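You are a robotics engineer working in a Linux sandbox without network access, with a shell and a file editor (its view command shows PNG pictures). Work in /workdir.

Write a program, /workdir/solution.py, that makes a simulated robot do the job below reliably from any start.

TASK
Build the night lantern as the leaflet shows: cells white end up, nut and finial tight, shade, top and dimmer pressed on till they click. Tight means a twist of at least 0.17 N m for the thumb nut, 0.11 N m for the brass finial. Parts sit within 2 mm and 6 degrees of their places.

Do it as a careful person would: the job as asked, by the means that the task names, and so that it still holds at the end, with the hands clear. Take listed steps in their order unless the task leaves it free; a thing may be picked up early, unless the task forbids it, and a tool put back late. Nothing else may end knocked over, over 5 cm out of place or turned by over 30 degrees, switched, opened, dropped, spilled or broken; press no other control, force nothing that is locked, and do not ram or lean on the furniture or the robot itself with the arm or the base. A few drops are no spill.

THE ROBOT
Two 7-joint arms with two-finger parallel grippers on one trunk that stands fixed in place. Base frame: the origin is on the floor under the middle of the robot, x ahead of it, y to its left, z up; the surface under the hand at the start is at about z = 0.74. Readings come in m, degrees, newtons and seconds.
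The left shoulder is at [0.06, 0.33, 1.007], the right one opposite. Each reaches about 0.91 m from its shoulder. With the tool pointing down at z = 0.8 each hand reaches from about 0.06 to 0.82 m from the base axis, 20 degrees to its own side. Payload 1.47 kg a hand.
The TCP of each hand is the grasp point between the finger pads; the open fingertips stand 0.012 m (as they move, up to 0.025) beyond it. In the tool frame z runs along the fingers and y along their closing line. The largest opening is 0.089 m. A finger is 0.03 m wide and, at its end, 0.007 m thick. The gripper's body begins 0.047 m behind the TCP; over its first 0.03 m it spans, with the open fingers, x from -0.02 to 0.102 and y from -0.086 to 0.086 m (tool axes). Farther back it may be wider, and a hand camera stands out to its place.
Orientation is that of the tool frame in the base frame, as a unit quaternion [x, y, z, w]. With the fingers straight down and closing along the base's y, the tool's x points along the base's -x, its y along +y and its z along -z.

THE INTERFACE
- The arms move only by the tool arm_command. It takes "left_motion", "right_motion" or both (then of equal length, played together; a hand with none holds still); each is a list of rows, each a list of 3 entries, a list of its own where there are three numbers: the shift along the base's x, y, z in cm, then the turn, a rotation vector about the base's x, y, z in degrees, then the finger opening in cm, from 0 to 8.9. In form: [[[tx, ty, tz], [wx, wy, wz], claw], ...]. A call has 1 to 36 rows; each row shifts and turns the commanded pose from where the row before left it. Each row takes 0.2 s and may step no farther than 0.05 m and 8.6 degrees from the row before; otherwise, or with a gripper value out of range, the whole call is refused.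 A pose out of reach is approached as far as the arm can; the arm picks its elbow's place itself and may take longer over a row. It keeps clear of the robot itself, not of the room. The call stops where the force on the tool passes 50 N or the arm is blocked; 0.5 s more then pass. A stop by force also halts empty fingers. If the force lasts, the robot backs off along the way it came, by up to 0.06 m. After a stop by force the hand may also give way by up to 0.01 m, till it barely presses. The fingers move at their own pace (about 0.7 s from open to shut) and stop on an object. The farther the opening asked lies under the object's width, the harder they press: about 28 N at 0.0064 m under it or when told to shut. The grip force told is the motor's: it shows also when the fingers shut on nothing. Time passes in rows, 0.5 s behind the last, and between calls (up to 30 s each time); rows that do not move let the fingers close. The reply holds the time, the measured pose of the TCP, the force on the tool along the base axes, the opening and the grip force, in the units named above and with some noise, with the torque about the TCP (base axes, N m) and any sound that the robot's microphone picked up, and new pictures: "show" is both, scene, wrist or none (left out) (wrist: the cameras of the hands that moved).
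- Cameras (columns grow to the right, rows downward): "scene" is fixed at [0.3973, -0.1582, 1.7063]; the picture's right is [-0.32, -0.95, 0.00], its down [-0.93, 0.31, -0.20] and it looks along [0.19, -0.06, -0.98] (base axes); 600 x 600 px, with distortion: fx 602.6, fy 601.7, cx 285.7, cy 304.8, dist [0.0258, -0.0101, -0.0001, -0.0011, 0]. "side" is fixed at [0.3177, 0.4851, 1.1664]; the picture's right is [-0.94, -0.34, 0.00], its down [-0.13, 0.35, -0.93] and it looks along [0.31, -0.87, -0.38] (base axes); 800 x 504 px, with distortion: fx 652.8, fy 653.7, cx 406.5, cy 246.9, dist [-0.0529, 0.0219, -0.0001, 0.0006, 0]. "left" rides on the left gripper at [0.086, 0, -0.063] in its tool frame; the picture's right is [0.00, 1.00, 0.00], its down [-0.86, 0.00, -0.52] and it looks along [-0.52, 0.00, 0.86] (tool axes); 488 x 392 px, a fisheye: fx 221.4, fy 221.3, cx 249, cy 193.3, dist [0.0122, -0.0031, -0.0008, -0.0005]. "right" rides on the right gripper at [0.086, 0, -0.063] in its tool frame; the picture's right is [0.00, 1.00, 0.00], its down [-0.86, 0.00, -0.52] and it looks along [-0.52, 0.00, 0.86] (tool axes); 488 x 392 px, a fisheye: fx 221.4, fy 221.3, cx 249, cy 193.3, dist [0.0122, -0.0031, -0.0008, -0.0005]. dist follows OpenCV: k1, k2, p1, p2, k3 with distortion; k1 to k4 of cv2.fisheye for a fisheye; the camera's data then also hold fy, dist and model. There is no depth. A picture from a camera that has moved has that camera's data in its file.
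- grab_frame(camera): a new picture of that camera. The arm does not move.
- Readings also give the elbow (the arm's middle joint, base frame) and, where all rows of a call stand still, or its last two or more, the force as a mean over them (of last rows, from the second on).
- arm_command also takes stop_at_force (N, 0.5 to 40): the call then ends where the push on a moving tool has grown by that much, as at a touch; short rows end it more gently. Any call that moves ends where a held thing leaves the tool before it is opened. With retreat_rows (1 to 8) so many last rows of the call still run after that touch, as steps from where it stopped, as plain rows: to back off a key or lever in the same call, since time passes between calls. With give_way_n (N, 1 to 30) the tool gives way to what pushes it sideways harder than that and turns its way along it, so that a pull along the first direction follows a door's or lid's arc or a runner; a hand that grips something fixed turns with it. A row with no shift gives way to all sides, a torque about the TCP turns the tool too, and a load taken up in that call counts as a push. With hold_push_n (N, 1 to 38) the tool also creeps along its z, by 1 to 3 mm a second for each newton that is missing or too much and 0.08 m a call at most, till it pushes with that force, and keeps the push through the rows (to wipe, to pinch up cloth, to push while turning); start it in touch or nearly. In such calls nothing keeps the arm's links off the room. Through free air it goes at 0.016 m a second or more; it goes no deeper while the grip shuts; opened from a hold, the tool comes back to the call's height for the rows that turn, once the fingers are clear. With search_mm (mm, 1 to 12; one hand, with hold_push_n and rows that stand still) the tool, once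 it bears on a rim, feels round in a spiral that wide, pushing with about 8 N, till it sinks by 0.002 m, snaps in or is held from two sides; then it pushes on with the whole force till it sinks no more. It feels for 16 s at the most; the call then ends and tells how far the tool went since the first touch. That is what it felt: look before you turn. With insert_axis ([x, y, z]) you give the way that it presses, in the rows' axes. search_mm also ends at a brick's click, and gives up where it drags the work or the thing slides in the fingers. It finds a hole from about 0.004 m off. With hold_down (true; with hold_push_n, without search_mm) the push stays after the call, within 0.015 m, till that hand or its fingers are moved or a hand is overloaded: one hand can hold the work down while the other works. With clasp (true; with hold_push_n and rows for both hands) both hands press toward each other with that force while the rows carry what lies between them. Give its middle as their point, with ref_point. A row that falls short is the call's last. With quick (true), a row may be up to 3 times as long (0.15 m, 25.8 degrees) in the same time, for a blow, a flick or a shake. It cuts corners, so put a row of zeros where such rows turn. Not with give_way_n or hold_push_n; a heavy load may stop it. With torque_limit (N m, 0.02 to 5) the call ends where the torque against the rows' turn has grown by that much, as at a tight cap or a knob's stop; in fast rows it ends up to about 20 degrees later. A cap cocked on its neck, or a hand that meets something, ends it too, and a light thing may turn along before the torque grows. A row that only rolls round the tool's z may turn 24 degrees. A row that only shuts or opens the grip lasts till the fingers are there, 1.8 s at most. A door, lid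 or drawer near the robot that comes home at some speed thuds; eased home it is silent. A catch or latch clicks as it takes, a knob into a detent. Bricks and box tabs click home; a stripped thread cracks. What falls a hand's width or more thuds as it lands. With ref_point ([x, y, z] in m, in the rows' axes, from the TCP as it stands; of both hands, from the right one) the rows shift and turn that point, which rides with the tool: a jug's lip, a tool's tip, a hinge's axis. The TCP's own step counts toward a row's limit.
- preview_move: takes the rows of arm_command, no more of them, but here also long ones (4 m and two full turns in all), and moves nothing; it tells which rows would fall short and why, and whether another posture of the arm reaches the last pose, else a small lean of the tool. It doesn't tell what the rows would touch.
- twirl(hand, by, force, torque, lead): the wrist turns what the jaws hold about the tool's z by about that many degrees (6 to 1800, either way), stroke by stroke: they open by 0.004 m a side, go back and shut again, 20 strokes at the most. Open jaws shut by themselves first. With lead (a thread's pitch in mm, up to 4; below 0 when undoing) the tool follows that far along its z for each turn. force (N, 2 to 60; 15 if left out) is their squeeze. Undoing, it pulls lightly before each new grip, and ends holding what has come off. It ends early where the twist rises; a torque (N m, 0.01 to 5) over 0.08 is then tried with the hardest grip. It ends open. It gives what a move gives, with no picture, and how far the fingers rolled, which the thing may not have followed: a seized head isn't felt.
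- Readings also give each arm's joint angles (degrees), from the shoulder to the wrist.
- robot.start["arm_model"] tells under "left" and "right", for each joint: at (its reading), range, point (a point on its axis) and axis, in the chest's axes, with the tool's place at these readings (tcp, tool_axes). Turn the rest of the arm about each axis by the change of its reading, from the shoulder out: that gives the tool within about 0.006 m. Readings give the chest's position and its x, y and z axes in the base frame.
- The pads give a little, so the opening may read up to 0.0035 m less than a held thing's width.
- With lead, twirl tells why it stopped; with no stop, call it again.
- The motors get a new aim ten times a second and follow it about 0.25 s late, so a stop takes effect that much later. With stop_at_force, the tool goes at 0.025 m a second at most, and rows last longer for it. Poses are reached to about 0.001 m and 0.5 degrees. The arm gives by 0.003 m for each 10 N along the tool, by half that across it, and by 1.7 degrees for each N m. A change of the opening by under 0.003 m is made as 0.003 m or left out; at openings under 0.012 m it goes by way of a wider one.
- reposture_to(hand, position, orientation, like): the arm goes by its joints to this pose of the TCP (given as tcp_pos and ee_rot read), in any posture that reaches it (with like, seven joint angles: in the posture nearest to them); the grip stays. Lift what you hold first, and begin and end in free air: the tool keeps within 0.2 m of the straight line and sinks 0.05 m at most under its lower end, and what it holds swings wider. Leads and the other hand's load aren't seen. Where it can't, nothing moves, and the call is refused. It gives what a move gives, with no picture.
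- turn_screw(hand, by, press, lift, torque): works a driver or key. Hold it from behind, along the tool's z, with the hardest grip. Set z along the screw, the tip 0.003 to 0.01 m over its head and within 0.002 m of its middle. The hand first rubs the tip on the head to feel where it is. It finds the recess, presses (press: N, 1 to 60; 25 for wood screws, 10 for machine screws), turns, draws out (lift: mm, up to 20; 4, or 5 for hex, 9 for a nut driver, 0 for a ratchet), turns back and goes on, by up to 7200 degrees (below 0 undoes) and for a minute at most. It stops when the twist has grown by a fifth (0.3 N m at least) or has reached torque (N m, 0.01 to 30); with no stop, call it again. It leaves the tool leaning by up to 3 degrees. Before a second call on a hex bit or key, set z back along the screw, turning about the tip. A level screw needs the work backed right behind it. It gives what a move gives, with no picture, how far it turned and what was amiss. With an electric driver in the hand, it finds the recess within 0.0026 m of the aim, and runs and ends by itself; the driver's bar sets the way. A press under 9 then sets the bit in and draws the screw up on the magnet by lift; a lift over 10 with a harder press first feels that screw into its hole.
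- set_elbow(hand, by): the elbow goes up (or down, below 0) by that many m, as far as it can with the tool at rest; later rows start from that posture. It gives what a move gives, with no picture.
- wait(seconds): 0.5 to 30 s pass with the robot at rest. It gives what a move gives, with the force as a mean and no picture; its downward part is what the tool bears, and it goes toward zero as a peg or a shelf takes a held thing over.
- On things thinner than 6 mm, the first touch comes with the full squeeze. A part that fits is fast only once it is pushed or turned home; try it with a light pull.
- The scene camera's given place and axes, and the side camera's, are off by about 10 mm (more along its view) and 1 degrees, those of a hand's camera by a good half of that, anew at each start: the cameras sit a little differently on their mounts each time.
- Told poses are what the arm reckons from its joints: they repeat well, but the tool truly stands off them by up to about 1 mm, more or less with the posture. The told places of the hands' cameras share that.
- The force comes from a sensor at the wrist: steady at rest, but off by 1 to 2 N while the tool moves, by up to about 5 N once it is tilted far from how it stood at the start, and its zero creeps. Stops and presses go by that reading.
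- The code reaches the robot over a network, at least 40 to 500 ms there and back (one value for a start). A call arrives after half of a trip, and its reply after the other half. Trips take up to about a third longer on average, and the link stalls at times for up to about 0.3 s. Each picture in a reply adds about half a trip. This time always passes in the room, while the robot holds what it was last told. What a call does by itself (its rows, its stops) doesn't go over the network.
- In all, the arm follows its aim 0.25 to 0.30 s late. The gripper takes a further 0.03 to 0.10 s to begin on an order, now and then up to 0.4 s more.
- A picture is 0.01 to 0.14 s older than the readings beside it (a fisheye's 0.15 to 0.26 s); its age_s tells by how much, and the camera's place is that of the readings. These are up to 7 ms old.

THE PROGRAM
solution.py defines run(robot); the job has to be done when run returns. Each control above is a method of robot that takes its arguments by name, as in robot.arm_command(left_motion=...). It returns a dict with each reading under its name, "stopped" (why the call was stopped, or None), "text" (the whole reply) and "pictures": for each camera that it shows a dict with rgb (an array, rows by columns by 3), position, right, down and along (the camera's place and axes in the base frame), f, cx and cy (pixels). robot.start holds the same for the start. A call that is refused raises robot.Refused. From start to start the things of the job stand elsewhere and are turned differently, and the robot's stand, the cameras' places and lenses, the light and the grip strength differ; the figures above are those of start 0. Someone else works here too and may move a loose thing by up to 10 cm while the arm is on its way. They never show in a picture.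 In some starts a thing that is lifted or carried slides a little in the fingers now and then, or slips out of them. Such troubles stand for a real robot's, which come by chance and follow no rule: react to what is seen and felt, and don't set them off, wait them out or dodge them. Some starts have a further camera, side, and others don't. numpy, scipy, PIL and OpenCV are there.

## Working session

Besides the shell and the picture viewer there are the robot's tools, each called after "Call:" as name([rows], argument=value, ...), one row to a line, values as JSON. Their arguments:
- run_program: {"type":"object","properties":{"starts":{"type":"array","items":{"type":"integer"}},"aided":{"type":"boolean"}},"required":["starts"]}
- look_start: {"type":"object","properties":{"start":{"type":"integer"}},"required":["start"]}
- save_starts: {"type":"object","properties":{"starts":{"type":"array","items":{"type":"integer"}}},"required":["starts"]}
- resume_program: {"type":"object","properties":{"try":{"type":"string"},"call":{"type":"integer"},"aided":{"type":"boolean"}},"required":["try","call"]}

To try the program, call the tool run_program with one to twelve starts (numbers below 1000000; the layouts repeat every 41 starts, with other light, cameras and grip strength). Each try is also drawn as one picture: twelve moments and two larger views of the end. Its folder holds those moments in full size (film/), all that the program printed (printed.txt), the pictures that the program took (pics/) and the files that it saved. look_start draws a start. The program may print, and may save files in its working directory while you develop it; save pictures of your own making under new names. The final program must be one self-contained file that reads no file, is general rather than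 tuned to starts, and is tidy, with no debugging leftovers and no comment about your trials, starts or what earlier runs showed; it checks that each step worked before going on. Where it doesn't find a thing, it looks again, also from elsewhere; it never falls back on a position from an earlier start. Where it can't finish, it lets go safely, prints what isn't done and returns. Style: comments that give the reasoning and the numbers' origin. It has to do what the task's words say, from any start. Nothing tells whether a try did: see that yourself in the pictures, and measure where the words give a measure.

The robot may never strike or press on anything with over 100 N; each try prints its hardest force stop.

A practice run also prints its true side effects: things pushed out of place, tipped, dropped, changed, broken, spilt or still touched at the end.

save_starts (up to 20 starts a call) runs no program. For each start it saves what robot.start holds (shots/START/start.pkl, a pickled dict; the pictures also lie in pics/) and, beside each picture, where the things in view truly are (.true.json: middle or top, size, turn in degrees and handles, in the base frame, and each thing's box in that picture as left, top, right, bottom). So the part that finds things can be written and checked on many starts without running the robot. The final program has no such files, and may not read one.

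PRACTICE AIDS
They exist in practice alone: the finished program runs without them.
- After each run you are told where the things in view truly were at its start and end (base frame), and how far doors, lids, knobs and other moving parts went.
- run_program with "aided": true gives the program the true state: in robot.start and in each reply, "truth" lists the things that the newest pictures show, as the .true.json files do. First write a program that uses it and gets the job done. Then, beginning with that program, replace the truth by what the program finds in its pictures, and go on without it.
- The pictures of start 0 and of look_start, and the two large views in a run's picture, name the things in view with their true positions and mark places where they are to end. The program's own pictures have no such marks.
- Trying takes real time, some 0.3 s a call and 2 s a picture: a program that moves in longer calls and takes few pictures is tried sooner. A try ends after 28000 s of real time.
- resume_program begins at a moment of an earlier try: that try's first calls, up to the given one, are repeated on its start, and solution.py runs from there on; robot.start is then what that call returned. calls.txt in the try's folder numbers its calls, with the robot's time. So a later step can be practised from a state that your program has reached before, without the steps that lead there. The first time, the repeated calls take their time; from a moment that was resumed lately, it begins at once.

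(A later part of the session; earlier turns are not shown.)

```bash
cd /workdir; cat src/a_head.py src/c_shape.py src/c2_parts.py src/d_view.py src/e_fit.py
```

```text
from contextlib import suppress
from functools import cached_property
from itertools import islice, product
from typing import NamedTuple

import numpy as np
import cv2
from scipy.ndimage import binary_dilation
from scipy.optimize import linear_sum_assignment
from scipy.spatial import KDTree
from scipy.spatial.transform import Rotation

MM = 1e-3
UP = np.array([0.0, 0.0, 1.0])
AROUND = np.vstack([np.zeros(3), np.eye(3), -np.eye(3)])  # a point and its six neighbours
TABLE_Z = 0.74  # told height of the table; the camera fit is tied to it


def unit(v):
    return v / (np.linalg.norm(v, axis=-1, keepdims=True) + 1e-12)


def turn(rotvec):
    """Rotation matrix of a rotation vector in radians."""
    return cv2.Rodrigues(np.asarray(rotvec, float))[0]


def about_z(degrees):
    return turn(UP * np.radians(degrees))


def rotvec_of(matrix):
    return Rotation.from_matrix(matrix).as_rotvec()


def wrap(degrees, period=360.0):
    return (degrees + period / 2) % period - period / 2


def bearing(v):
    return float(np.degrees(np.arctan2(v[1], v[0])))


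def heading(degrees):
    return about_z(degrees)[:, 0]


def angle_between(a, b):
    return float(np.degrees(np.arccos(np.clip(unit(a) @ unit(b), -1, 1))))


class Solid:
    """A body of revolution about an upright axis through `at` (mm).

    `outline` is its half section as (radius, height) in mm, running outward along the
    bottom, up the outside and back over the top. A third entry 0 marks a corner that
    shows no edge. A hollow solid is a hole cut out of the others."""
    CELL = 0.25 * MM  # grid of the inside test

    def __init__(self, outline, at=(0, 0, 0), hollow=False):
        self.outline = outline
        self.points = np.array([p[:2] for p in outline], float) * MM
        self.rings = [q for p, q in zip(outline, self.points) if p[0] > 0 and len(p) == 2]
        self.at = np.array(at, float) * MM
        self.hollow = hollow
        columns, rows = (self.points.max(0) / self.CELL).astype(int) + 8
        mask = np.zeros((rows + 4, columns), np.uint8)
        corners = np.round((self.points / self.CELL + [0, 4]) * 16).astype(np.int32)
        cv2.fillPoly(mask, [corners], 1, shift=4)
        # Half a millimetre is shaved off, so that a ray that only grazes is not hidden.
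        shave = cv2.dilate if hollow else cv2.erode
        self.mask = shave(mask, np.ones((5, 5), np.uint8)) > 0

    def contains(self, points):
        r = np.hypot(points[..., 0] - self.at[0], points[..., 1] - self.at[1])
        column = np.minimum(r / self.CELL + 0.5, self.mask.shape[1] - 1).astype(int)
        row = np.clip((points[..., 2] - self.at[2]) / self.CELL + 4.5, 0, self.mask.shape[0] - 1).astype(int)
        return self.mask[row, column]

    def edges(self, eye, spacing):
        """Points and tangents of the rims and of the outline as seen from `eye`."""
        points, tangents = [], []
        for r, z in self.rings:
            a = np.linspace(0, 2 * np.pi, max(12, int(2 * np.pi * r / spacing)), endpoint=False)
            points.append(np.c_[r * np.cos(a), r * np.sin(a), np.full(len(a), z)])
            tangents.append(np.c_[-np.sin(a), np.cos(a), np.zeros(len(a))])
        eye = eye - self.at
        for (r0, z0), (r1, z1) in zip(self.points, self.points[1:]):
            if self.hollow or z1 - z0 < 3 * MM or r0 == 0:
                continue
            # The two lines of a cone along which the rays from the eye graze it.
            c = (r0 + (r1 - r0) / (z1 - z0) * (eye[2] - z0)) / (np.hypot(*eye[:2]) + 1e-9)
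            if abs(c) > 0.9:
                continue
            count = max(1, int((z1 - z0) / spacing))
            s = (np.arange(count)[:, None] + 0.5) / count
            for a in np.arctan2(eye[1], eye[0]) + np.array([1, -1]) * np.arccos(c):
                low = np.array([r0 * np.cos(a), r0 * np.sin(a), z0])
                high = np.array([r1 * np.cos(a), r1 * np.sin(a), z1])
                points.append(low + s * (high - low))
                tangents.append(np.tile(unit(high - low), (count, 1)))
        if not points:
            return np.zeros((0, 3)), np.zeros((0, 3))
        return np.vstack(points) + self.at, np.vstack(tangents)


class Shape:
    """A part's form: solids with a common origin in the middle of its underside."""

    def __init__(self, *solids):
        self.solids = solids
        self.radius = max(s.points[:, 0].max() + np.hypot(*s.at[:2]) for s in solids)
        self.height = max(s.points[:, 1].max() + s.at[2] for s in solids)
        self.skin = np.vstack([s.edges(UP, 4 * MM)[0] for s in solids])  # points round its rims

    @cached_property
    def faces(self):
        """Points all over its main body, off the edges."""
        outline = self.solids[0].points
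        rings = np.vstack([np.linspace(a, b, 3 + int(np.linalg.norm(b - a) / (5 * MM)))[1:-1]
                           for a, b in zip(outline, np.roll(outline, -1, axis=0)) if a[0] or b[0]])
        return np.array([heading(a) * r + UP * z for r, z in rings for a in range(0, 360, 15)])

    def contains(self, points):
        inside = np.zeros(points.shape[:-1], bool)
        for solid in self.solids:
            inside = inside & ~solid.contains(points) if solid.hollow else inside | solid.contains(points)
        return inside

    def edges(self, eye, spacing):
        found = [s.edges(eye, spacing) for s in self.solids]
        return np.vstack([f[0] for f in found]), np.vstack([f[1] for f in found])


class Thing:
    """A shape at a pose in the base frame."""

    def __init__(self, name, position, rotation=None, shape=None):
        self.name = name
        self.shape = shape or SHAPES[name]
        self.position = np.array(position, float)
        self.rotation = np.eye(3) if rotation is None else np.array(rotation, float)

    @property
    def axis(self):
        return self.rotation[:, 2]

    @property
    def middle(self):
        return self.position + self.axis * self.shape.height / 2

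    @property
    def bound(self):
        return np.hypot(self.shape.radius, self.shape.height / 2)

    @property
    def tilt(self):
        return angle_between(self.axis, UP)

    def copy(self):
        return Thing(self.name, self.position, self.rotation, self.shape)

    def local(self, points):
        return (points - self.position) @ self.rotation

    def placed(self, points):
        return points @ self.rotation.T + self.position

    def move(self, step):
        """Shift by step[:3] and turn about the middle by step[3:]."""
        middle = self.middle
        self.rotation = turn(step[3:]) @ self.rotation
        self.position = middle + step[:3] - self.axis * self.shape.height / 2

    def hides(self, points, eye):
        """Which of the points this thing hides from the eye."""
        ray = unit(eye - points)
        along = np.einsum("ij,ij->i", self.middle - points, ray)
        miss = np.linalg.norm(points + ray * along[:, None] - self.middle, axis=1)
        near = (miss < self.bound) & (along > -self.bound)
        hidden = np.zeros(len(points), bool)
        if near.any():
            steps = np.arange(-self.bound, self.bound, 1.2 * MM)  # the thinnest wall is 2.4 mm
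            t = np.clip(along[near, None] + steps, 0.6 * MM, np.linalg.norm(eye - points[near], axis=1)[:, None])
            walk = self.local(points[near])[:, None] + t[..., None] * (ray[near] @ self.rotation)[:, None]
            hidden[near] = self.shape.contains(walk).any(1)
        return hidden


def inside(points, things):
    """Which of the points lie in one of the things."""
    return np.any([t.shape.contains(t.local(points)) for t in things], axis=0)


def gap(a, b):
    """The room between two upright things, seen from above."""
    return float(np.hypot(*(a.middle - b.middle)[:2]) - a.shape.radius - b.shape.radius)



# The kit. Outer sizes are the parts' own; rims, bores and steps were measured from
# pictures at close range and are good to about 0.2 mm.
def tube(inner, outer, height):
    return Shape(Solid([(inner, 0), (outer, 0), (outer, height), (inner, height)]))


PIN = heading(-90) * 44.0  # the dimmer's pin on the foot, mm
SOCKETS = [heading(90 + 120 * k) * 12.1 for k in range(3)]  # one lies opposite the pin
SHAPES = {
    "foot": Shape(Solid([(0, 0), (56, 0), (56, 13), (53, 16), (22.8, 16), (22.8, 34.7), (2.6, 35, 0), (2.6, 87), (0, 87)]),
                  Solid([(0, 15), (2.4, 15, 0), (2.4, 22.5), (0, 22.5)], PIN),
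                  *(Solid([(0, 17), (7.75, 17, 0), (7.75, 35.2), (7.75, 36, 0), (0, 36)], at, hollow=True) for at in SOCKETS)),
    "pin": Shape(Solid([(0, 0), (2.4, 0, 0), (2.4, 6.5), (0, 6.5)])),
    "socket": Shape(Solid([(7.75, 0, 0), (7.75, 0.1)])),  # its rim alone
    "cell": Shape(Solid([(0, 0), (7.2, 0), (7.2, 38.4), (7.2, 48.9), (2.7, 48.9, 0), (2.7, 50.2), (0, 50.2)])),
    "barrel": tube(23.4, 26.8, 52),
    "dimmer": Shape(Solid([(4.4, 0), (8.4, 0), (8.4, 14.3), (0, 15), (0, 5, 0), (3, 5, 0)])),
    "collar": tube(27.4, 30, 11.9),
    "plate": Shape(Solid([(3.4, 0), (27, 0), (27, 8.3), (22.4, 8), (22.6, 13.7), (20, 13.6), (19.9, 8.2), (3.4, 8)])),
    "nut": Shape(Solid([(3.6, 0), (7, 0), (7, 6, 0), (12.3, 6), (12.3, 15.8), (3.6, 16)])),
    "filter": tube(15.9, 18.85, 34),
    "shade": Shape(Solid([(23.2, 0), (27, 0), (26.3, 18, 0), (25, 36, 0), (23.6, 52), (20.05, 52)])),
    "top": Shape(Solid([(0, 0), (19.7, 0), (19.7, 6, 0), (25, 6), (25, 14), (15, 17, 0), (2.3, 18.5, 0), (2.3, 26), (0, 26)])),
    "finial": Shape(Solid([(0, 0), (9, 0), (9, 12, 0), (12.5, 15.3), (12.5, 23.9), (8, 28.2), (0, 28.2)])),
}
TUBES = ("barrel", "collar", "filter")  # the same both ways up
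# How far a part's axis can lean when it has fallen on the table, from the faces of its hull.
RESTS = {"cell": (90,), "barrel": (90,), "dimmer": (90, 180), "collar": (90,), "plate": (90, 180), "nut": (48, 90, 180),
         "filter": (90,), "shade": (93.5, 180), "top": (90, 154), "finial": (75, 90, 136, 180)}


def resting(name, spot, tilt, toward):
    """A part on the table with its middle over the spot and its axis leaning toward a bearing."""
    thing = Thing(name, spot, about_z(toward) @ turn([0, np.radians(tilt), 0]))
    thing.position += spot - thing.middle
    thing.position[2] += TABLE_Z - thing.placed(thing.shape.skin)[:, 2].min()
    return thing


class Fit(NamedTuple):
    """How a part is held and how it goes on."""
    width: float  # between the fingers
    tips: float  # the fingertips above its underside
    lowest: float  # any lower, they would meet the lantern or the part the palm
    highest: float  # any higher, they would not hold it
    entry: float  # its underside above the foot's, where it would strike a rim if it were off
    seat: float  # the same where it belongs
    onto: str  # the part that guides it
    finish: str


FITS = {name: Fit(*np.multiply(sizes, MM), onto, finish) for name, *sizes, onto, finish in [
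    ("foot", 45.6, 21, 18, 28, 0, 0, "", ""),
    ("cell", 14.4, 34, 22, 42, 35, 16, "foot", "lower"),
    ("barrel", 53.6, 32, 22, 44, 35, 16, "foot", "lower"),
    ("dimmer", 16.8, 4, 3, 8, 22.5, 16, "foot", "press"),
    ("collar", 60.0, 2, 1, 6, 68, 16, "barrel", "let fall"),
    ("plate", 53.6, 2, 0, 4, 87, 68, "foot", "lower"),
    ("nut", 24.2, 8, 6, 11, 87, 77, "foot", "screw"),
    ("filter", 37.7, 16, 8, 27, 82, 77, "plate", "lower"),
    ("shade", 48.5, 36, 26, 43, 82, 77, "plate", "press"),
    ("top", 49.7, 6.5, 3, 9, 129, 123, "shade", "press"),
    ("finial", 24.8, 13, 5, 19, 150, 141, "top", "screw")]}
# The leaflet's order, with each part's place on the foot (mm).
STEPS = ([("cell", socket) for socket in SOCKETS] + [("barrel", np.zeros(3)), ("dimmer", PIN)]
         + [(name, np.zeros(3)) for name in ("collar", "plate", "nut", "filter", "shade", "top", "finial")])


def tip_reach(opening):
    """How far the fingertips stand beyond the TCP.

    The fingers swing on links; a link of 55 mm gives the told 12 mm when open and 25 mm
    at the most."""
    return np.sqrt(0.055 ** 2 - (opening / 2 - 0.009) ** 2) - 0.030


def finger_boxes(opening):
    """The fingers as boxes (low corner, high corner) in the tool frame."""
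    half, tip = opening / 2, tip_reach(opening)
    one_side = [((-0.015, half, tip - 0.045), (0.015, half + 0.007, tip)),  # pad
                ((-0.015, half, tip - 0.062), (0.015, half + 0.013, tip - 0.008)),  # its back
                ((-0.018, half, -0.075), (0.018, half + 0.030, tip - 0.045))]  # links
    boxes = np.array(one_side)
    mirrored = boxes * [1, -1, 1]
    mirrored[:, :, 1] = mirrored[:, ::-1, 1].copy()
    return np.concatenate([boxes, mirrored])


MAT = np.array([70.0, 90.0, 58.0])  # the mat's red, green and blue where it is well lit
SHADED_MAT = np.array([18.0, 24.0, 12.5])  # and under the arm, where only the room's warmer light gets
# The parts' colours, as shares of red, green and blue. Any grey counts as white, dark grey as black too.
TINTS = {"white": (0.35, 0.345, 0.305), "blue": (0.18, 0.24, 0.58), "green": (0.21, 0.57, 0.22),
         "brass": (0.52, 0.38, 0.10), "black": (0.35, 0.345, 0.305)}
EDGE_HALF = 0.035  # slope of the tone, per pixel, at which an edge counts half
ACROSS = np.array([heading(45 * k)[:2] for k in range(4)])  # ways across an edge in a picture


def saturate(slope):
    return slope / (slope + EDGE_HALF)


class View:
    """A picture with its camera.

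    `mount` is the camera's error as shift and turn in its own axes. All views of one
    camera share the array, so that they follow when it is fitted anew. `hand` is the tool's
    (position, axes, opening) for a camera that rides on a gripper."""

    def __init__(self, picture, mount, hand=None):
        self.picture, self.mount, self.hand = picture, mount, hand
        self.told_position = np.array(picture["position"], float)
        self.told_axes = np.array([picture["right"], picture["down"], picture["along"]], float).T
        self.fisheye = picture.get("model") == "fisheye"
        self.focal = np.array([picture["f"], picture.get("fy", picture["f"])])
        self.centre = np.array([picture["cx"], picture["cy"]])
        self.dist = np.array(picture.get("dist", np.zeros(5)), float)
        self.rgb = np.asarray(picture["rgb"], np.float32)
        # Edges are taken relative to the brightness round them, so that one in the hand's
        # shadow counts like one in the light; the offset keeps dark grain from counting.
        self.tone = cv2.GaussianBlur(self.rgb, (0, 0), 0.6) + 25

    @property
    def eye(self):
        return self.told_position + self.told_axes @ self.mount[:3]

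    @property
    def axes(self):
        return self.told_axes @ turn(self.mount[3:])

    def pixels(self, points):
        c = (points - self.eye) @ self.axes
        k = self.dist
        if self.fisheye:
            r = np.hypot(c[..., 0], c[..., 1]) + 1e-12
            t = np.arctan2(r, c[..., 2])
            bent = t * np.polyval([k[3], k[2], k[1], k[0], 1], t * t)
            flat = c[..., :2] * (bent / r)[..., None]
        else:
            x, y = (c[..., i] / np.maximum(c[..., 2], 1e-3) for i in (0, 1))
            r2 = np.minimum(x * x + y * y, 1.0)
            radial = np.polyval([k[4], k[1], k[0], 1], r2)
            flat = np.stack([x * radial + 2 * k[2] * x * y + k[3] * (r2 + 2 * x * x),
                             y * radial + k[2] * (r2 + 2 * y * y) + 2 * k[3] * x * y], -1)
        return flat * self.focal + self.centre

    def rays(self, pixels):
        pixels = np.asarray(pixels, float).reshape(-1, 1, 2)
        matrix = np.array([[self.focal[0], 0, self.centre[0]], [0, self.focal[1], self.centre[1]], [0, 0, 1]])
        undistort = cv2.fisheye.undistortPoints if self.fisheye else cv2.undistortPoints
        flat = undistort(pixels, matrix, self.dist).reshape(-1, 2)
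        return np.c_[flat, np.ones(len(flat))] @ self.axes.T

    def on_plane(self, pixels, z):
        """Where the rays through the pixels meet the level plane at height z."""
        rays = self.rays(pixels)
        return self.eye + rays * ((z - self.eye[2]) / np.minimum(rays[:, 2], -1e-3))[:, None]

    def in_frame(self, pixels, margin=4):
        rows, columns = self.rgb.shape[:2]
        inside = (pixels > margin).all(-1) & (pixels < [columns - 1 - margin, rows - 1 - margin]).all(-1)
        if self.fisheye:  # the image circle is as wide as the picture
            inside &= np.linalg.norm(pixels - self.centre, axis=-1) < columns / 2 - 8 - margin
        return inside

    def behind_hand(self, points, margin=1.0 * MM):
        """Which points the camera's own gripper hides."""
        if self.hand is None:
            return np.zeros(len(points), bool)
        position, axes, opening = self.hand
        boxes = np.concatenate([finger_boxes(opening), [((-0.04, -0.06, -0.2), (0.02, 0.06, -0.043))]])
        start = (self.eye - position) @ axes
        ray = ((points - self.eye) @ axes)[:, None] + 1e-12
        a, b = (boxes[:, 0] - margin - start) / ray, (boxes[:, 1] + margin - start) / ray
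        enter, leave = np.minimum(a, b).max(-1), np.maximum(a, b).min(-1)
        return ((enter < leave) & (enter < 1) & (leave > 0)).any(1)

    def shows(self, points, things=()):
        """Which points are in the picture and hidden neither by the hand nor by the things."""
        seen = self.in_frame(self.pixels(points)) & ~self.behind_hand(points)
        for thing in things:
            seen[seen] = ~thing.hides(points[seen], self.eye)
        return seen

    def scale_at(self, point):
        """Metres to a pixel."""
        return np.linalg.norm(point - self.eye) / self.focal[0]

    def sample(self, image, pixels, mode=cv2.INTER_LINEAR):
        grid = pixels.reshape(len(pixels), -1, 2).astype(np.float32)
        values = cv2.remap(image, grid, None, mode, borderMode=cv2.BORDER_REPLICATE)
        return values.reshape(pixels.shape[:-1] + image.shape[2:])

    def contrast(self, pixels, across):
        """The strength of an edge at the pixels: the tone's slope across it, less that along it."""
        def slope(way):
            ahead, behind = self.sample(self.tone, pixels + 0.8 * way), self.sample(self.tone, pixels - 0.8 * way)
            return saturate(np.linalg.norm((ahead - behind) / (0.8 * (ahead + behind)), axis=-1))
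        return slope(across) - slope(across[..., ::-1] * [-1, 1])

    @cached_property
    def edge_maps(self):
        """The contrast all over the picture for each way across, blurred to suit a grid of 2 mm."""
        pixels = np.indices(self.rgb.shape[1::-1]).T
        return [cv2.GaussianBlur(self.contrast(pixels, way), (0, 0), 1.2) * self.clear for way in ACROSS]

    @cached_property
    def clear(self):
        """The part of the picture that shows the room, not the hand or the lens's rim."""
        rows, columns = self.rgb.shape[:2]
        pixels = np.stack(np.meshgrid(np.arange(1.5, columns, 4), np.arange(1.5, rows, 4)), -1)
        hidden = self.behind_hand(self.eye + self.rays(pixels), margin=3 * MM).reshape(pixels.shape[:2])
        return cv2.resize(np.float32(self.in_frame(pixels) & ~hidden), (columns, rows))

    @cached_property
    def colours(self):
        """The picture with the light's colour and strength taken out, as the mat shows them."""
        rgb = cv2.GaussianBlur(self.rgb, (0, 0), 0.8)
        red, green, blue = cv2.split(rgb)
        mat = rgb[(green > 1.12 * red) & (green > 1.15 * blue) & (green > 15)]
        lit = mat[mat[:, 1] >= np.median(mat[:, 1])] if len(mat) > 100 else MAT[None]
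        return rgb * np.float32(MAT / np.median(lit, axis=0))

    @cached_property
    def trust(self):
        """How much each pixel's colour counts: little in the arm's shadow, where grain drowns it."""
        light = cv2.dilate(cv2.blur(self.colours[..., 1], (7, 7)), np.ones((21, 21), np.uint8)) / MAT[1]
        return np.float32(np.clip(light, 0.4, 1) ** 2 * self.clear)

    @cached_property
    def mat(self):
        """Where the picture surely shows the mat: within 0.07 rad of its hue, and not too dark to tell."""
        hue, light = unit(self.colours), self.colours[..., 1]
        lit = (hue @ unit(MAT) > np.cos(0.06)) & (light > 20)
        shaded = (hue @ unit(SHADED_MAT) > np.cos(0.07)) & (light > 14) & (light < 45)
        return np.float32(lit | shaded) * self.clear

    @cached_property
    def tints(self):
        """For each pixel and tint, how far its colour has gone from the mat's toward that tint (0 to 1)."""
        mat = MAT / MAT.sum()
        away = (self.colours + 10 * mat) / (self.colours.sum(-1, keepdims=True) + 10) - mat  # dark grain counts as mat
        ways = np.array(list(TINTS.values())) - mat
        share = away @ ways.T / (ways ** 2).sum(1)
        tints = np.float32(np.clip(2 * share - 0.4, 0, 1) * (unit(away) @ unit(ways).T > 0.85))
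        tints[..., -1] *= np.clip((140 - self.colours[..., 1]) / 40, 0, 1)  # the dimmer is no brighter than 105
        return tints




def disc_of(radius):
    """The whole-numbered points within a radius."""
    span = np.arange(-round(radius), round(radius) + 1.0)
    points = np.stack(np.meshgrid(span, span), -1).reshape(-1, 2)
    return points[np.linalg.norm(points, axis=1) <= radius + 0.5]


def robust_step(jacobian, residuals, weights, spreads, scales):
    """Least squares with a prior (`spreads`), heeding ever less what is off by more than the scale."""
    step = np.zeros(len(spreads))
    for scale in scales:
        w = weights / (1 + ((residuals - jacobian @ step) / scale) ** 2) ** 2
        step = np.linalg.solve((jacobian.T * w) @ jacobian + np.diag(np.power(spreads, -2.0)), (jacobian.T * w) @ residuals)
    return step


class Outline:
    """The edges of a thing that a view shows, with their normals in the picture."""

    def __init__(self, view, thing, others=(), spacing=2.5):
        self.view, self.thing = view, thing
        points, tangents = thing.shape.edges(thing.local(view.eye), spacing * view.scale_at(thing.middle))
        seen = view.shows(thing.placed(points), [thing, *others])
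        self.local, tangents = points[seen], tangents[seen] @ thing.rotation.T
        self.count = len(self.local)
        self.pixels = view.pixels(self.points)
        self.along = unit(view.pixels(self.points + tangents * 0.1 * MM) - self.pixels)
        self.normals = self.along[:, ::-1] * [1, -1]

    @property
    def points(self):
        return self.thing.placed(self.local)

    def contrast(self, shifts):
        """Mean strength of the picture's edges under the outline, for shifts in pixels."""
        return self.view.contrast(self.pixels[:, None] + shifts, self.normals[:, None]).mean(0)

    def slide(self, reach):
        """Lay the outline where it fits the picture best, up to `reach` pixels away."""
        shifts = disc_of(reach)
        self.pixels = self.pixels + shifts[np.argmax(self.contrast(shifts))]

    def measure(self, reach):
        """Find the picture's edge next to each point, to a fraction of a pixel."""
        offsets = np.arange(-reach - 1, reach + 1.01, 0.5)
        line = self.pixels[:, None] + offsets[:, None] * self.normals[:, None]
        tone = sum(self.view.sample(self.view.tone, line + s * self.along[:, None], cv2.INTER_CUBIC)
                   for s in (-1.0, 0.0, 1.0)) / 3
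        slope = np.linalg.norm((tone[:, 2:] - tone[:, :-2]) / tone.mean(1, keepdims=True), axis=-1)
        left, mid, right = slope[:, :-2], slope[:, 1:-1], slope[:, 2:]
        offsets = offsets[2:-2]
        merit = saturate(mid) * ((mid >= left) & (mid > right)) * np.exp(-0.5 * (offsets / reach) ** 2)
        rows, best = np.arange(self.count), merit.argmax(1)
        a, b, c = left[rows, best], mid[rows, best], right[rows, best]
        offset = offsets[best] + np.clip(0.25 * (a - c) / np.minimum(a - 2 * b + c, -1e-9), -0.25, 0.25)
        self.found = self.pixels + offset[:, None] * self.normals
        self.weights = saturate(b) ** 2 * (merit[rows, best] > 0)

    def residuals(self):
        return np.einsum("ij,ij->i", self.found - self.view.pixels(self.points), self.normals)

    def slopes(self):
        """Pixels across each edge for a metre that its point moves along x, y and z."""
        moved = self.view.pixels(self.points[:, None] + np.eye(3) * 1e-5) - self.view.pixels(self.points)[:, None]
        return np.einsum("ikj,ij->ik", moved, self.normals) / 1e-5


# What a fit may change: rows of (shift, turn) in the base frame.
FREE = np.eye(6)
ON_TABLE = FREE[[0, 1]]
ON_TABLE_TURNING = FREE[[0, 1, 5]]


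def outlines_of(thing, views, others=(), spacing=2.5):
    """The thing's outlines in the views that show enough of it from near enough."""
    near = (v for v in views if np.linalg.norm(v.eye - thing.middle) < 0.42)
    others = [t for t in others if t is not thing]
    return [o for o in (Outline(v, thing, others, spacing) for v in near) if o.count >= 8]


def mean_contrast(outlines):
    return sum(o.count * float(o.contrast(np.zeros((1, 2)))[0]) for o in outlines) / max(1, sum(o.count for o in outlines))


def snap(thing, views, steps, others=()):
    """Move the thing by that one of the small steps (shift, turn) which lays it best on the views' edges.

    Returns their mean contrast there."""
    total, outlines = np.zeros(len(steps)), outlines_of(thing, views, others, spacing=4.0)
    if not outlines:
        return 0.0
    for outline in outlines:
        points = outline.points[:, None]
        moved = points + steps[:, :3] + np.cross(steps[:, 3:], points - thing.middle)
        total += outline.count * outline.contrast(outline.view.pixels(moved) - outline.pixels[:, None])
    thing.move(steps[np.argmax(total)])
    return float(total.max() / sum(outline.count for outline in outlines))


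def slides(reach):
    """Steps of a millimetre on the level, out to a reach."""
    return disc_of(reach / MM) * MM @ ON_TABLE


def refine(thing, views, freedom=ON_TABLE, others=(), reaches=(2.5, 1.5, 1.5)):
    """Fit the thing's pose to the edges in the views; returns their mean contrast."""
    outlines = []
    for reach in reaches:
        outlines = outlines_of(thing, views, others)
        if not outlines:
            return 0.0
        for outline in outlines:
            outline.measure(reach)
        slopes = np.vstack([o.slopes() for o in outlines])
        levers = np.vstack([o.points for o in outlines]) - thing.middle
        jacobian = np.c_[slopes, np.cross(levers, slopes)] @ freedom.T
        residuals = np.concatenate([o.residuals() for o in outlines])
        weights = np.concatenate([o.weights for o in outlines])
        spreads = np.abs(freedom) @ ([0.01] * 3 + [0.2] * 3)  # a weak pull holds what the edges leave open
        step = robust_step(jacobian, residuals, weights, spreads, reach * np.array([1.0, 0.7, 0.5, 0.5]))
        thing.move(step @ freedom)
    return mean_contrast(outlines)


def shift_along(thing, view, way, others):
    """How far a picture shows the thing to be from its pose along one way, and its contrast there."""
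    way, near, far = np.r_[way, 0, 0, 0][None], thing.copy(), thing.copy()
    snap(far, [view], np.arange(-18, 19)[:, None] * MM * way, others)
    contrasts = [refine(fit, [view], way, others) for fit in (near, far)]
    # Another edge must not be taken for it, nor grain for the black dimmer: the far fit has to be clearly better.
    seen, contrast = (far, contrasts[1]) if contrasts[1] > max(0.2, 1.25 * contrasts[0]) else (near, contrasts[0])
    note("shift", thing.name, (seen.position - thing.position) @ way[0, :3] / MM, contrasts)
    return float((seen.position - thing.position) @ way[0, :3]), contrast


def calibrate(views, things, slack=0.0):
    """One round of fitting the camera's mount and the things' places on the table together.

    With a slack (m), each outline is first sought that far from where it is expected."""
    size = 6 + 3 * len(things) + 3 * len(views)
    jacobians, outlines = [], []
    for i, thing in enumerate(things):
        for outline in outlines_of(thing, views, things):
            view = outline.view
            if slack:
                outline.slide(slack / view.scale_at(thing.middle))
            outline.measure(2.0)
            slopes, jacobian = outline.slopes(), np.zeros((outline.count, size))
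            jacobian[:, :6] = -np.c_[slopes @ view.told_axes, np.cross(outline.points - view.eye, slopes) @ view.axes]
            jacobian[:, 6 + 3 * i:][:, :3] = np.c_[slopes[:, :2], np.cross(outline.points - thing.middle, slopes)[:, 2]]
            jacobian[:, 6 + 3 * (len(things) + views.index(view)):][:, :3] = -slopes  # the arm's own error there
            jacobians.append(jacobian)
            outlines.append(outline)
    if not outlines:
        return
    spreads = np.r_[[0.01] * 3, [0.003 if slack else 0.01] * 3, [0.01, 0.01, 0.1] * len(things), [0.3 * MM] * 3 * len(views)]
    step = robust_step(np.vstack(jacobians), np.concatenate([o.residuals() for o in outlines]),
                       np.concatenate([o.weights for o in outlines]), spreads, np.geomspace(2 + 2 * slack / MM, 1, 8))
    views[0].mount += step[:6]
    for i, thing in enumerate(things):
        thing.move(step[6 + 3 * i:][:3] @ ON_TABLE_TURNING)
```

```bash
cd /workdir; cat src/f_find.py src/g_room.py
```

```text
LEVELS = (7 * MM, 22 * MM, 44 * MM)
# Each part's tint at these heights.
COATS = {"foot": ["blue"], "cell": ["green", "green", "white"], "barrel": ["blue"] * 3, "dimmer": ["black"],
         "collar": ["brass"], "plate": ["white"], "nut": ["brass"], "filter": ["brass"] * 2, "shade": ["white"] * 3,
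         "top": ["white"], "finial": ["brass"] * 2}


def coat_share(thing, views, others):
    """How much of what the views show of the thing has its colour (0 to 1)."""
    faces, coats = thing.shape.faces, COATS[thing.name]
    levels = np.abs(faces[:, 2:] - LEVELS[:len(coats)]).argmin(1)
    tints = np.array([list(TINTS).index(coat) for coat in coats])[levels]
    coated, weight = 0.0, 1e-6
    for view in views:
        seen = view.shows(thing.placed(faces), [thing, *others])
        if seen.any():
            pixels = view.pixels(thing.placed(faces[seen]))
            trust = view.sample(view.trust, pixels)
            coated += trust @ view.sample(view.tints, pixels)[np.arange(seen.sum()), tints[seen]]
            weight += trust.sum()
    return float(coated / weight)


class Search:
    """Finds parts that stand on the mat: by colour where they may be, by their edges whether they are."""

    def __init__(self, room, views):
        self.room, self.views = room, views
        self.maps = []  # per level, the mean tint that the views show at each spot
        for level in LEVELS:
            grid, tints, weights = room.grid(TABLE_Z + level), 0, 0.02
            for view in views:
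                pixels = view.pixels(grid)
                weight = view.sample(view.trust, pixels) * np.exp(-(np.linalg.norm(grid - view.eye, axis=-1) / 0.4) ** 6)
                tints, weights = tints + view.sample(view.tints, pixels) * weight[..., None], weights + weight[..., None]
            self.maps.append(np.float32(tints / weights))

    def likeness(self, name):
        """For each spot: how much of the part's tint lies where the part would be, less that round it."""
        shape, cell = SHAPES[name], self.room.CELL
        span = np.arange(-int(shape.radius / cell) - 7, int(shape.radius / cell) + 8) * cell
        x, y = np.meshgrid(span, span)

        def mean(level, tint, mask):
            return cv2.filter2D(self.maps[level][..., list(TINTS).index(tint)], -1, np.float32(mask / mask.sum()))
        inside = [mean(i, tint, shape.contains(np.stack([x, y, np.full_like(x, LEVELS[i])], -1))) for i, tint in enumerate(COATS[name])]
        halo = np.abs(np.hypot(x, y) - shape.radius - 9 * MM) < 4 * MM
        return np.mean(inside, axis=0) - mean(0, COATS[name][0], halo)

    def best_spots(self, likeness, radius, count, least):
        """The spots on the mat where a likeness peaks, with its values."""
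        grid, likeness = self.room.grid(), likeness * self.room.likely(radius)
        for _ in range(count):
            best = np.unravel_index(np.argmax(likeness), likeness.shape)
            if likeness[best] < least:
                return
            yield grid[best], float(likeness[best])
            likeness[np.linalg.norm(grid - grid[best], axis=-1) < radius + 10 * MM] = 0

    def peaks(self, name, count):
        """Where the part may stand."""
        return [(Thing(name, spot), value) for spot, value in self.best_spots(self.likeness(name), SHAPES[name].radius, count, 0.15)]

    def hints(self, name):
        """Where a missing part may be: where it would stand, then any patch of its tint that nothing explains."""
        room, shape = self.room, SHAPES[name]
        standing = [part.position for part, _ in self.peaks(name, 12) if all(gap(part, t) > -4 * MM for t in room.things)][:2]
        tint = self.maps[0][..., list(TINTS).index(COATS[name][0])] * (room.X[:, None] > room.front + 0.01)  # wood looks like brass
        for thing in room.things:
            tint[np.linalg.norm((room.grid() - thing.middle)[..., :2], axis=-1) < thing.shape.radius + 6 * MM] = 0
        size = np.hypot(shape.radius, shape.height / 2)
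        near, wide = (cv2.GaussianBlur(tint, (0, 0), share * size / room.CELL) for share in (0.5, 1.5))
        lying = [spot for spot, _ in self.best_spots(near - 2 * wide, size, 4, 0.02)]
        return standing + [spot for spot in lying if all(np.linalg.norm(spot - other) > 8 * MM for other in standing)]

    def parts(self, names, taken=()):
        """The best match of the named parts to spots that no taken thing stands on; what is not found is left out."""
        spots, found = [], {}
        for name in dict.fromkeys(names):
            for thing, likeness in self.peaks(name, names.count(name) + 7):
                if any(gap(thing, t) < -4 * MM for t in taken):
                    continue
                snap(thing, self.views, slides(5 * MM))
                score = refine(thing, self.views, others=taken) * likeness ** 0.5
                if score < 0.16:  # true parts score 0.18 to 0.4, other things up to 0.14
                    continue
                spot = next((i for i, t in enumerate(spots) if gap(thing, t) < 0), len(spots))
                spots += [thing] * (spot == len(spots))
                found[name, spot] = max(found.get((name, spot), (0, None)), (score, thing), key=lambda f: f[0])
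        # Plate and top, nut and finial are alike; each fits its own spot better than the other does.
        scores = np.array([[found.get((name, i), (0,))[0] for i in range(len(spots))] for name in names])
        pairs = zip(*linear_sum_assignment(scores, maximize=True))
        return [found[names[row], spot][1] for row, spot in pairs if scores[row, spot] > 0]


def rests(name, spot, views, others):
    """Fits of a part that stands or lies on the table near a spot."""
    for tilt in (0, *RESTS.get(name, ())):
        part = resting(name, spot, tilt, 0)
        turns = np.arange(0, 360, np.degrees(2 * MM / part.bound)) if tilt % 180 else [0]  # its ends move by 2 mm
        poses = [resting(name, spot, tilt, toward) for toward in turns]
        for pose in poses:  # a part that topples rolls on by up to 30 mm
            snap(pose, views, 2 * slides(15 * MM), others)
        poses.sort(key=lambda pose: -snap(pose, views, slides(3 * MM), others))
        for pose in poses[:6]:
            refine(pose, views, ON_TABLE_TURNING, others)
            yield pose


def slants(name):
    """A part's axis leaning every way, in steps of 12 degrees."""
    for tilt in range(0, 91 if name in TUBES else 181, 12):
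        for toward in np.linspace(0, 360, max(1, round(30 * np.sin(np.radians(tilt)))), endpoint=False):
            yield about_z(toward) @ turn([0, np.radians(tilt), 0])


def perches(name, likely, low, high, views, others):
    """Fits of a part that leans or lies on other things, with its middle anywhere between two corners.

    The pictures are looked up once on a grid in space. Each point of the part, posed at its
    `likely` place, then adds a shifted block of that grid, which scores all places at once."""
    shape, step = SHAPES[name], 2 * MM
    pad, size = int(Thing(name, likely).bound / step) + 1, ((high - low) / step).astype(int) + 1
    grid = low + (np.moveaxis(np.indices(size + 2 * pad), 0, -1) - pad) * step
    taken = np.array([inside(slab, others) for slab in grid])
    if not taken.any():
        return
    taken |= grid[..., 2] < TABLE_Z - MM
    apart = ~binary_dilation(taken)  # an edge on a known thing is that thing's own
    coats = [list(TINTS).index(coat) for coat in COATS[name]]
    edges, tint = [], np.zeros(taken.shape, np.float32)
    for view in views:
        pixels = np.array([view.pixels(slab) for slab in grid], np.float32)
        edges.append([view.sample(image, pixels) * apart for image in view.edge_maps])
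        tint += view.sample(view.tints[..., coats].max(-1), pixels) / len(views)
    tint[taken] = -1

    def block(table, point):
        i, j, k = np.round((point - likely) / step).astype(int) + pad
        return table[i:i + size[0], j:j + size[1], k:k + size[2]]
    fits = []
    for rotation in slants(name):
        part, score = Thing(name, likely - rotation[:, 2] * shape.height / 2, rotation), np.zeros(size, np.float32)
        for view, tables in zip(views, edges):
            outline = Outline(view, part, spacing=part.bound / 4 / view.scale_at(likely))
            for point, way in zip(outline.points, np.abs(outline.normals @ ACROSS.T).argmax(1)):
                score += block(tables[way], point)
        score *= np.sqrt(np.maximum(0, sum(block(tint, point) for point in part.placed(shape.faces[::11]))))
        part.position += low + np.array(np.unravel_index(score.argmax(), size)) * step - likely
        fits.append((score.max(), part))
    for _, part in sorted(fits, key=lambda fit: -fit[0])[:10]:
        refine(part, views, FREE, others, reaches=(4, 2.5, 1.5, 1.5))
        points = part.placed(shape.faces)
        sunk = np.mean(inside(points, others) | (points[:, 2] < TABLE_Z - MM))  # a true fit has up to 1 % there
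        if sunk < 0.03 and inside(points[:, None] + 4 * MM * AROUND, others).any():
            yield part


def best_fit(settled, perched, views, others, axis):
    """The fit that explains the most edges and colour, and its merit (0 to 1).

    An edge under 0.12, which shading and grain can give, counts against it. A perched fit has
    more freedom, so it has to be clearly better. Where both ends of a part look alike, it is
    taken to point the way that `axis` does."""
    fits = []
    for parts, trust in ((settled, 1.0), (perched, 0.8)):
        for part in parts:
            outlines = outlines_of(part, views, others)
            contrast, coat = mean_contrast(outlines), coat_share(part, views, others) ** 0.5
            evidence = max(0.1 * contrast, contrast - 0.12) * sum(o.count for o in outlines) * min(coat, 0.7)
            fits.append((evidence * trust * (1 + 0.1 * part.axis @ axis), contrast * coat, part))
    return max(fits, key=lambda fit: fit[0])[1:]

class Room:
    """What the arms must keep clear of: the wall, and a height map of the table."""
    CELL = 2 * MM
    X = np.arange(0.2, 1.1, CELL)  # covers what either hand can reach
    Y = np.arange(-0.75, 0.5, CELL)

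    def __init__(self):
        self.wall = self.front = None  # y of the wall on the right, x of the mat's near edge
        self.clutter = np.zeros((len(self.X), len(self.Y)), np.float32)  # all that is no lantern part
        self.mat = self.clutter > 0  # where the bare mat has been seen
        self.foreign = None  # where things lie that are known to belong to others
        self.things = []
        # A loose thing may have been moved unseen, so the hand travels as if the tallest stood everywhere.
        self.tallest = SHAPES["foot"].height
        self.unsure = []  # what may be there and has not been looked at yet
        self.nearer = 0.0  # by how much the wall was felt to be nearer than it looks
        self.maps = {}  # the height maps last asked for
        self.clicks = 0  # snap fits heard to take, less those heard to let go again

    @property
    def middle(self):
        """The middle of the clear part of the mat, between the wall, the leaflet and the other kit."""
        return np.array([self.front + 0.355, self.wall + 0.34, TABLE_Z])

    def grid(self, z=TABLE_Z):
        return np.stack(np.broadcast_arrays(self.X[:, None], self.Y, z), -1)

    def cells(self, points):
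        return (np.clip(np.round((points[..., 0] - self.X[0]) / self.CELL), 0, len(self.X) - 1).astype(int),
                np.clip(np.round((points[..., 1] - self.Y[0]) / self.CELL), 0, len(self.Y) - 1).astype(int))

    def chart(self, views, doubt=0.0):
        """Map the wall and the clutter: what no view has shown as mat is taken to be in the way.

        `doubt` is the error of a camera that has not been fitted yet; what it shows is not kept."""
        mat, grid = self.mat.copy(), self.grid()
        for view in views:
            steep = unit(view.eye - grid)[..., 2] > 0.5  # flatter rays magnify the camera's error
            mat |= (view.sample(view.mat, view.pixels(grid)) > 0.5) & steep
        mat = cv2.morphologyEx(np.uint8(mat), cv2.MORPH_OPEN, np.ones((3, 3), np.uint8))
        _, labels, stats, _ = cv2.connectedComponentsWithStats(mat)
        mat = labels == 1 + np.argmax(stats[1:, cv2.CC_STAT_AREA])
        if not doubt:
            self.mat = mat
        # Things hide bits of the mat's edges, so an edge is where the outermost quarter of it lies.
        right = np.percentile(self.Y[mat.argmax(1)][mat.any(1)], 25)
        self.front = np.percentile(self.X[mat.argmax(0)][mat.any(0)], 25)
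        self.wall = right - 0.013 + doubt + self.nearer  # a wooden rim lies between mat and wall
        self.block(~mat & (self.X[:, None] > self.front + 0.01) & (self.Y > right + 0.006))

    def block(self, blocked):
        """Give the clutter its heights, which are not measured.

        The leaflets, at the back, lean at 54 degrees up to 0.27 m. Of the other kit,
        the small things are under 0.07 m and the hull is 0.12 m high."""
        depth = self.X[:, None] - np.maximum.accumulate(np.where(blocked, 0, self.X[:, None]))
        most = np.clip(1.5 * (self.X[:, None] - self.middle[0] - 0.08), 0.13, 0.28)
        self.clutter = np.float32(np.clip(1.5 * depth, 0.07, most) * blocked)
        self.maps = {}

    def likely(self, radius):
        """How likely each spot is to hold a lantern part of this radius (0 to 1).

        It would have mostly bare mat round it, as a leaflet's edge has not. The clear part of
        the mat reaches 0.34 m from its middle; beyond that the other kit begins."""
        span = np.arange(-radius - 0.03, radius + 0.03, self.CELL)
        ring = np.abs(np.hypot(span[:, None], span) - radius - 0.018) < 0.01
        apart = cv2.filter2D(np.float32(self.clutter == 0), -1, np.float32(ring / ring.sum())) > 0.6
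        apart &= (self.Y > self.wall - 0.02) & (self.X[:, None] > self.front + 0.04)  # its wooden rim looks like brass
        if self.foreign is not None:
            apart &= ~self.foreign
        return apart * np.exp(-(np.linalg.norm(self.grid() - self.middle, axis=-1) / 0.42) ** 8)

    def explain(self, things):
        """Take known things, and the bits of mat that they hide, out of the clutter."""
        self.things = things
        blocked = np.uint8(self.clutter > 0)
        for thing in things:
            blocked[np.linalg.norm((self.grid() - thing.middle)[..., :2], axis=-1) < thing.bound + 0.01] = 0
        self.block(cv2.morphologyEx(blocked, cv2.MORPH_OPEN, np.ones((3, 3), np.uint8)) > 0)

    def stamped(self, things):
        """The height map with the things in it, drawn as piles of discs from the bottom up."""
        discs = []
        for thing in things:
            tilt, toward = np.radians(thing.tilt), bearing(thing.axis)
            for solid in (s for s in thing.shape.solids if not s.hollow):
                for a, b in zip(solid.points, solid.points[1:]):
                    for r, z in np.linspace(a, b, 2 + int(abs(b[1] - a[1]) / (4 * MM))):
                        x, y, z = thing.placed(solid.at + UP * z)
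                        discs.append((z + r * np.sin(tilt) - TABLE_Z, y - self.Y[0], x - self.X[0],
                                      max(r * abs(np.cos(tilt)), min(r, 3 * MM)), r, toward))
        heights = np.zeros_like(self.clutter)
        for height, *sizes, toward in sorted(discs):
            column, row, short, long = (int(size / self.CELL * 16) for size in sizes)
            cv2.ellipse(heights, (column, row), (short, long), 90 - toward, 0, 360, float(height), -1, shift=4)
        return np.maximum(heights, self.clutter)

    def heights(self, margin, without=()):
        """The height map with everything widened by the margin."""
        things, width = [t for t in self.things + self.unsure if t not in without], int(round(margin / self.CELL))
        key = width, *((t.shape, *t.position, *t.axis) for t in things)
        if key not in self.maps:
            disc = cv2.getStructuringElement(cv2.MORPH_ELLIPSE, (2 * width + 1,) * 2)
            heights = cv2.dilate(self.heights(0, without), disc) if width else self.stamped(things)
            self.maps = dict(list(self.maps.items())[-30:] + [(key, heights)])
        return self.maps[key]

    def headroom(self, points, margin, without=()):
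        """How far the lowest of the points stays above what lies under it."""
        return float((points[:, 2] - TABLE_Z - self.heights(margin, without)[self.cells(points)]).min())
```

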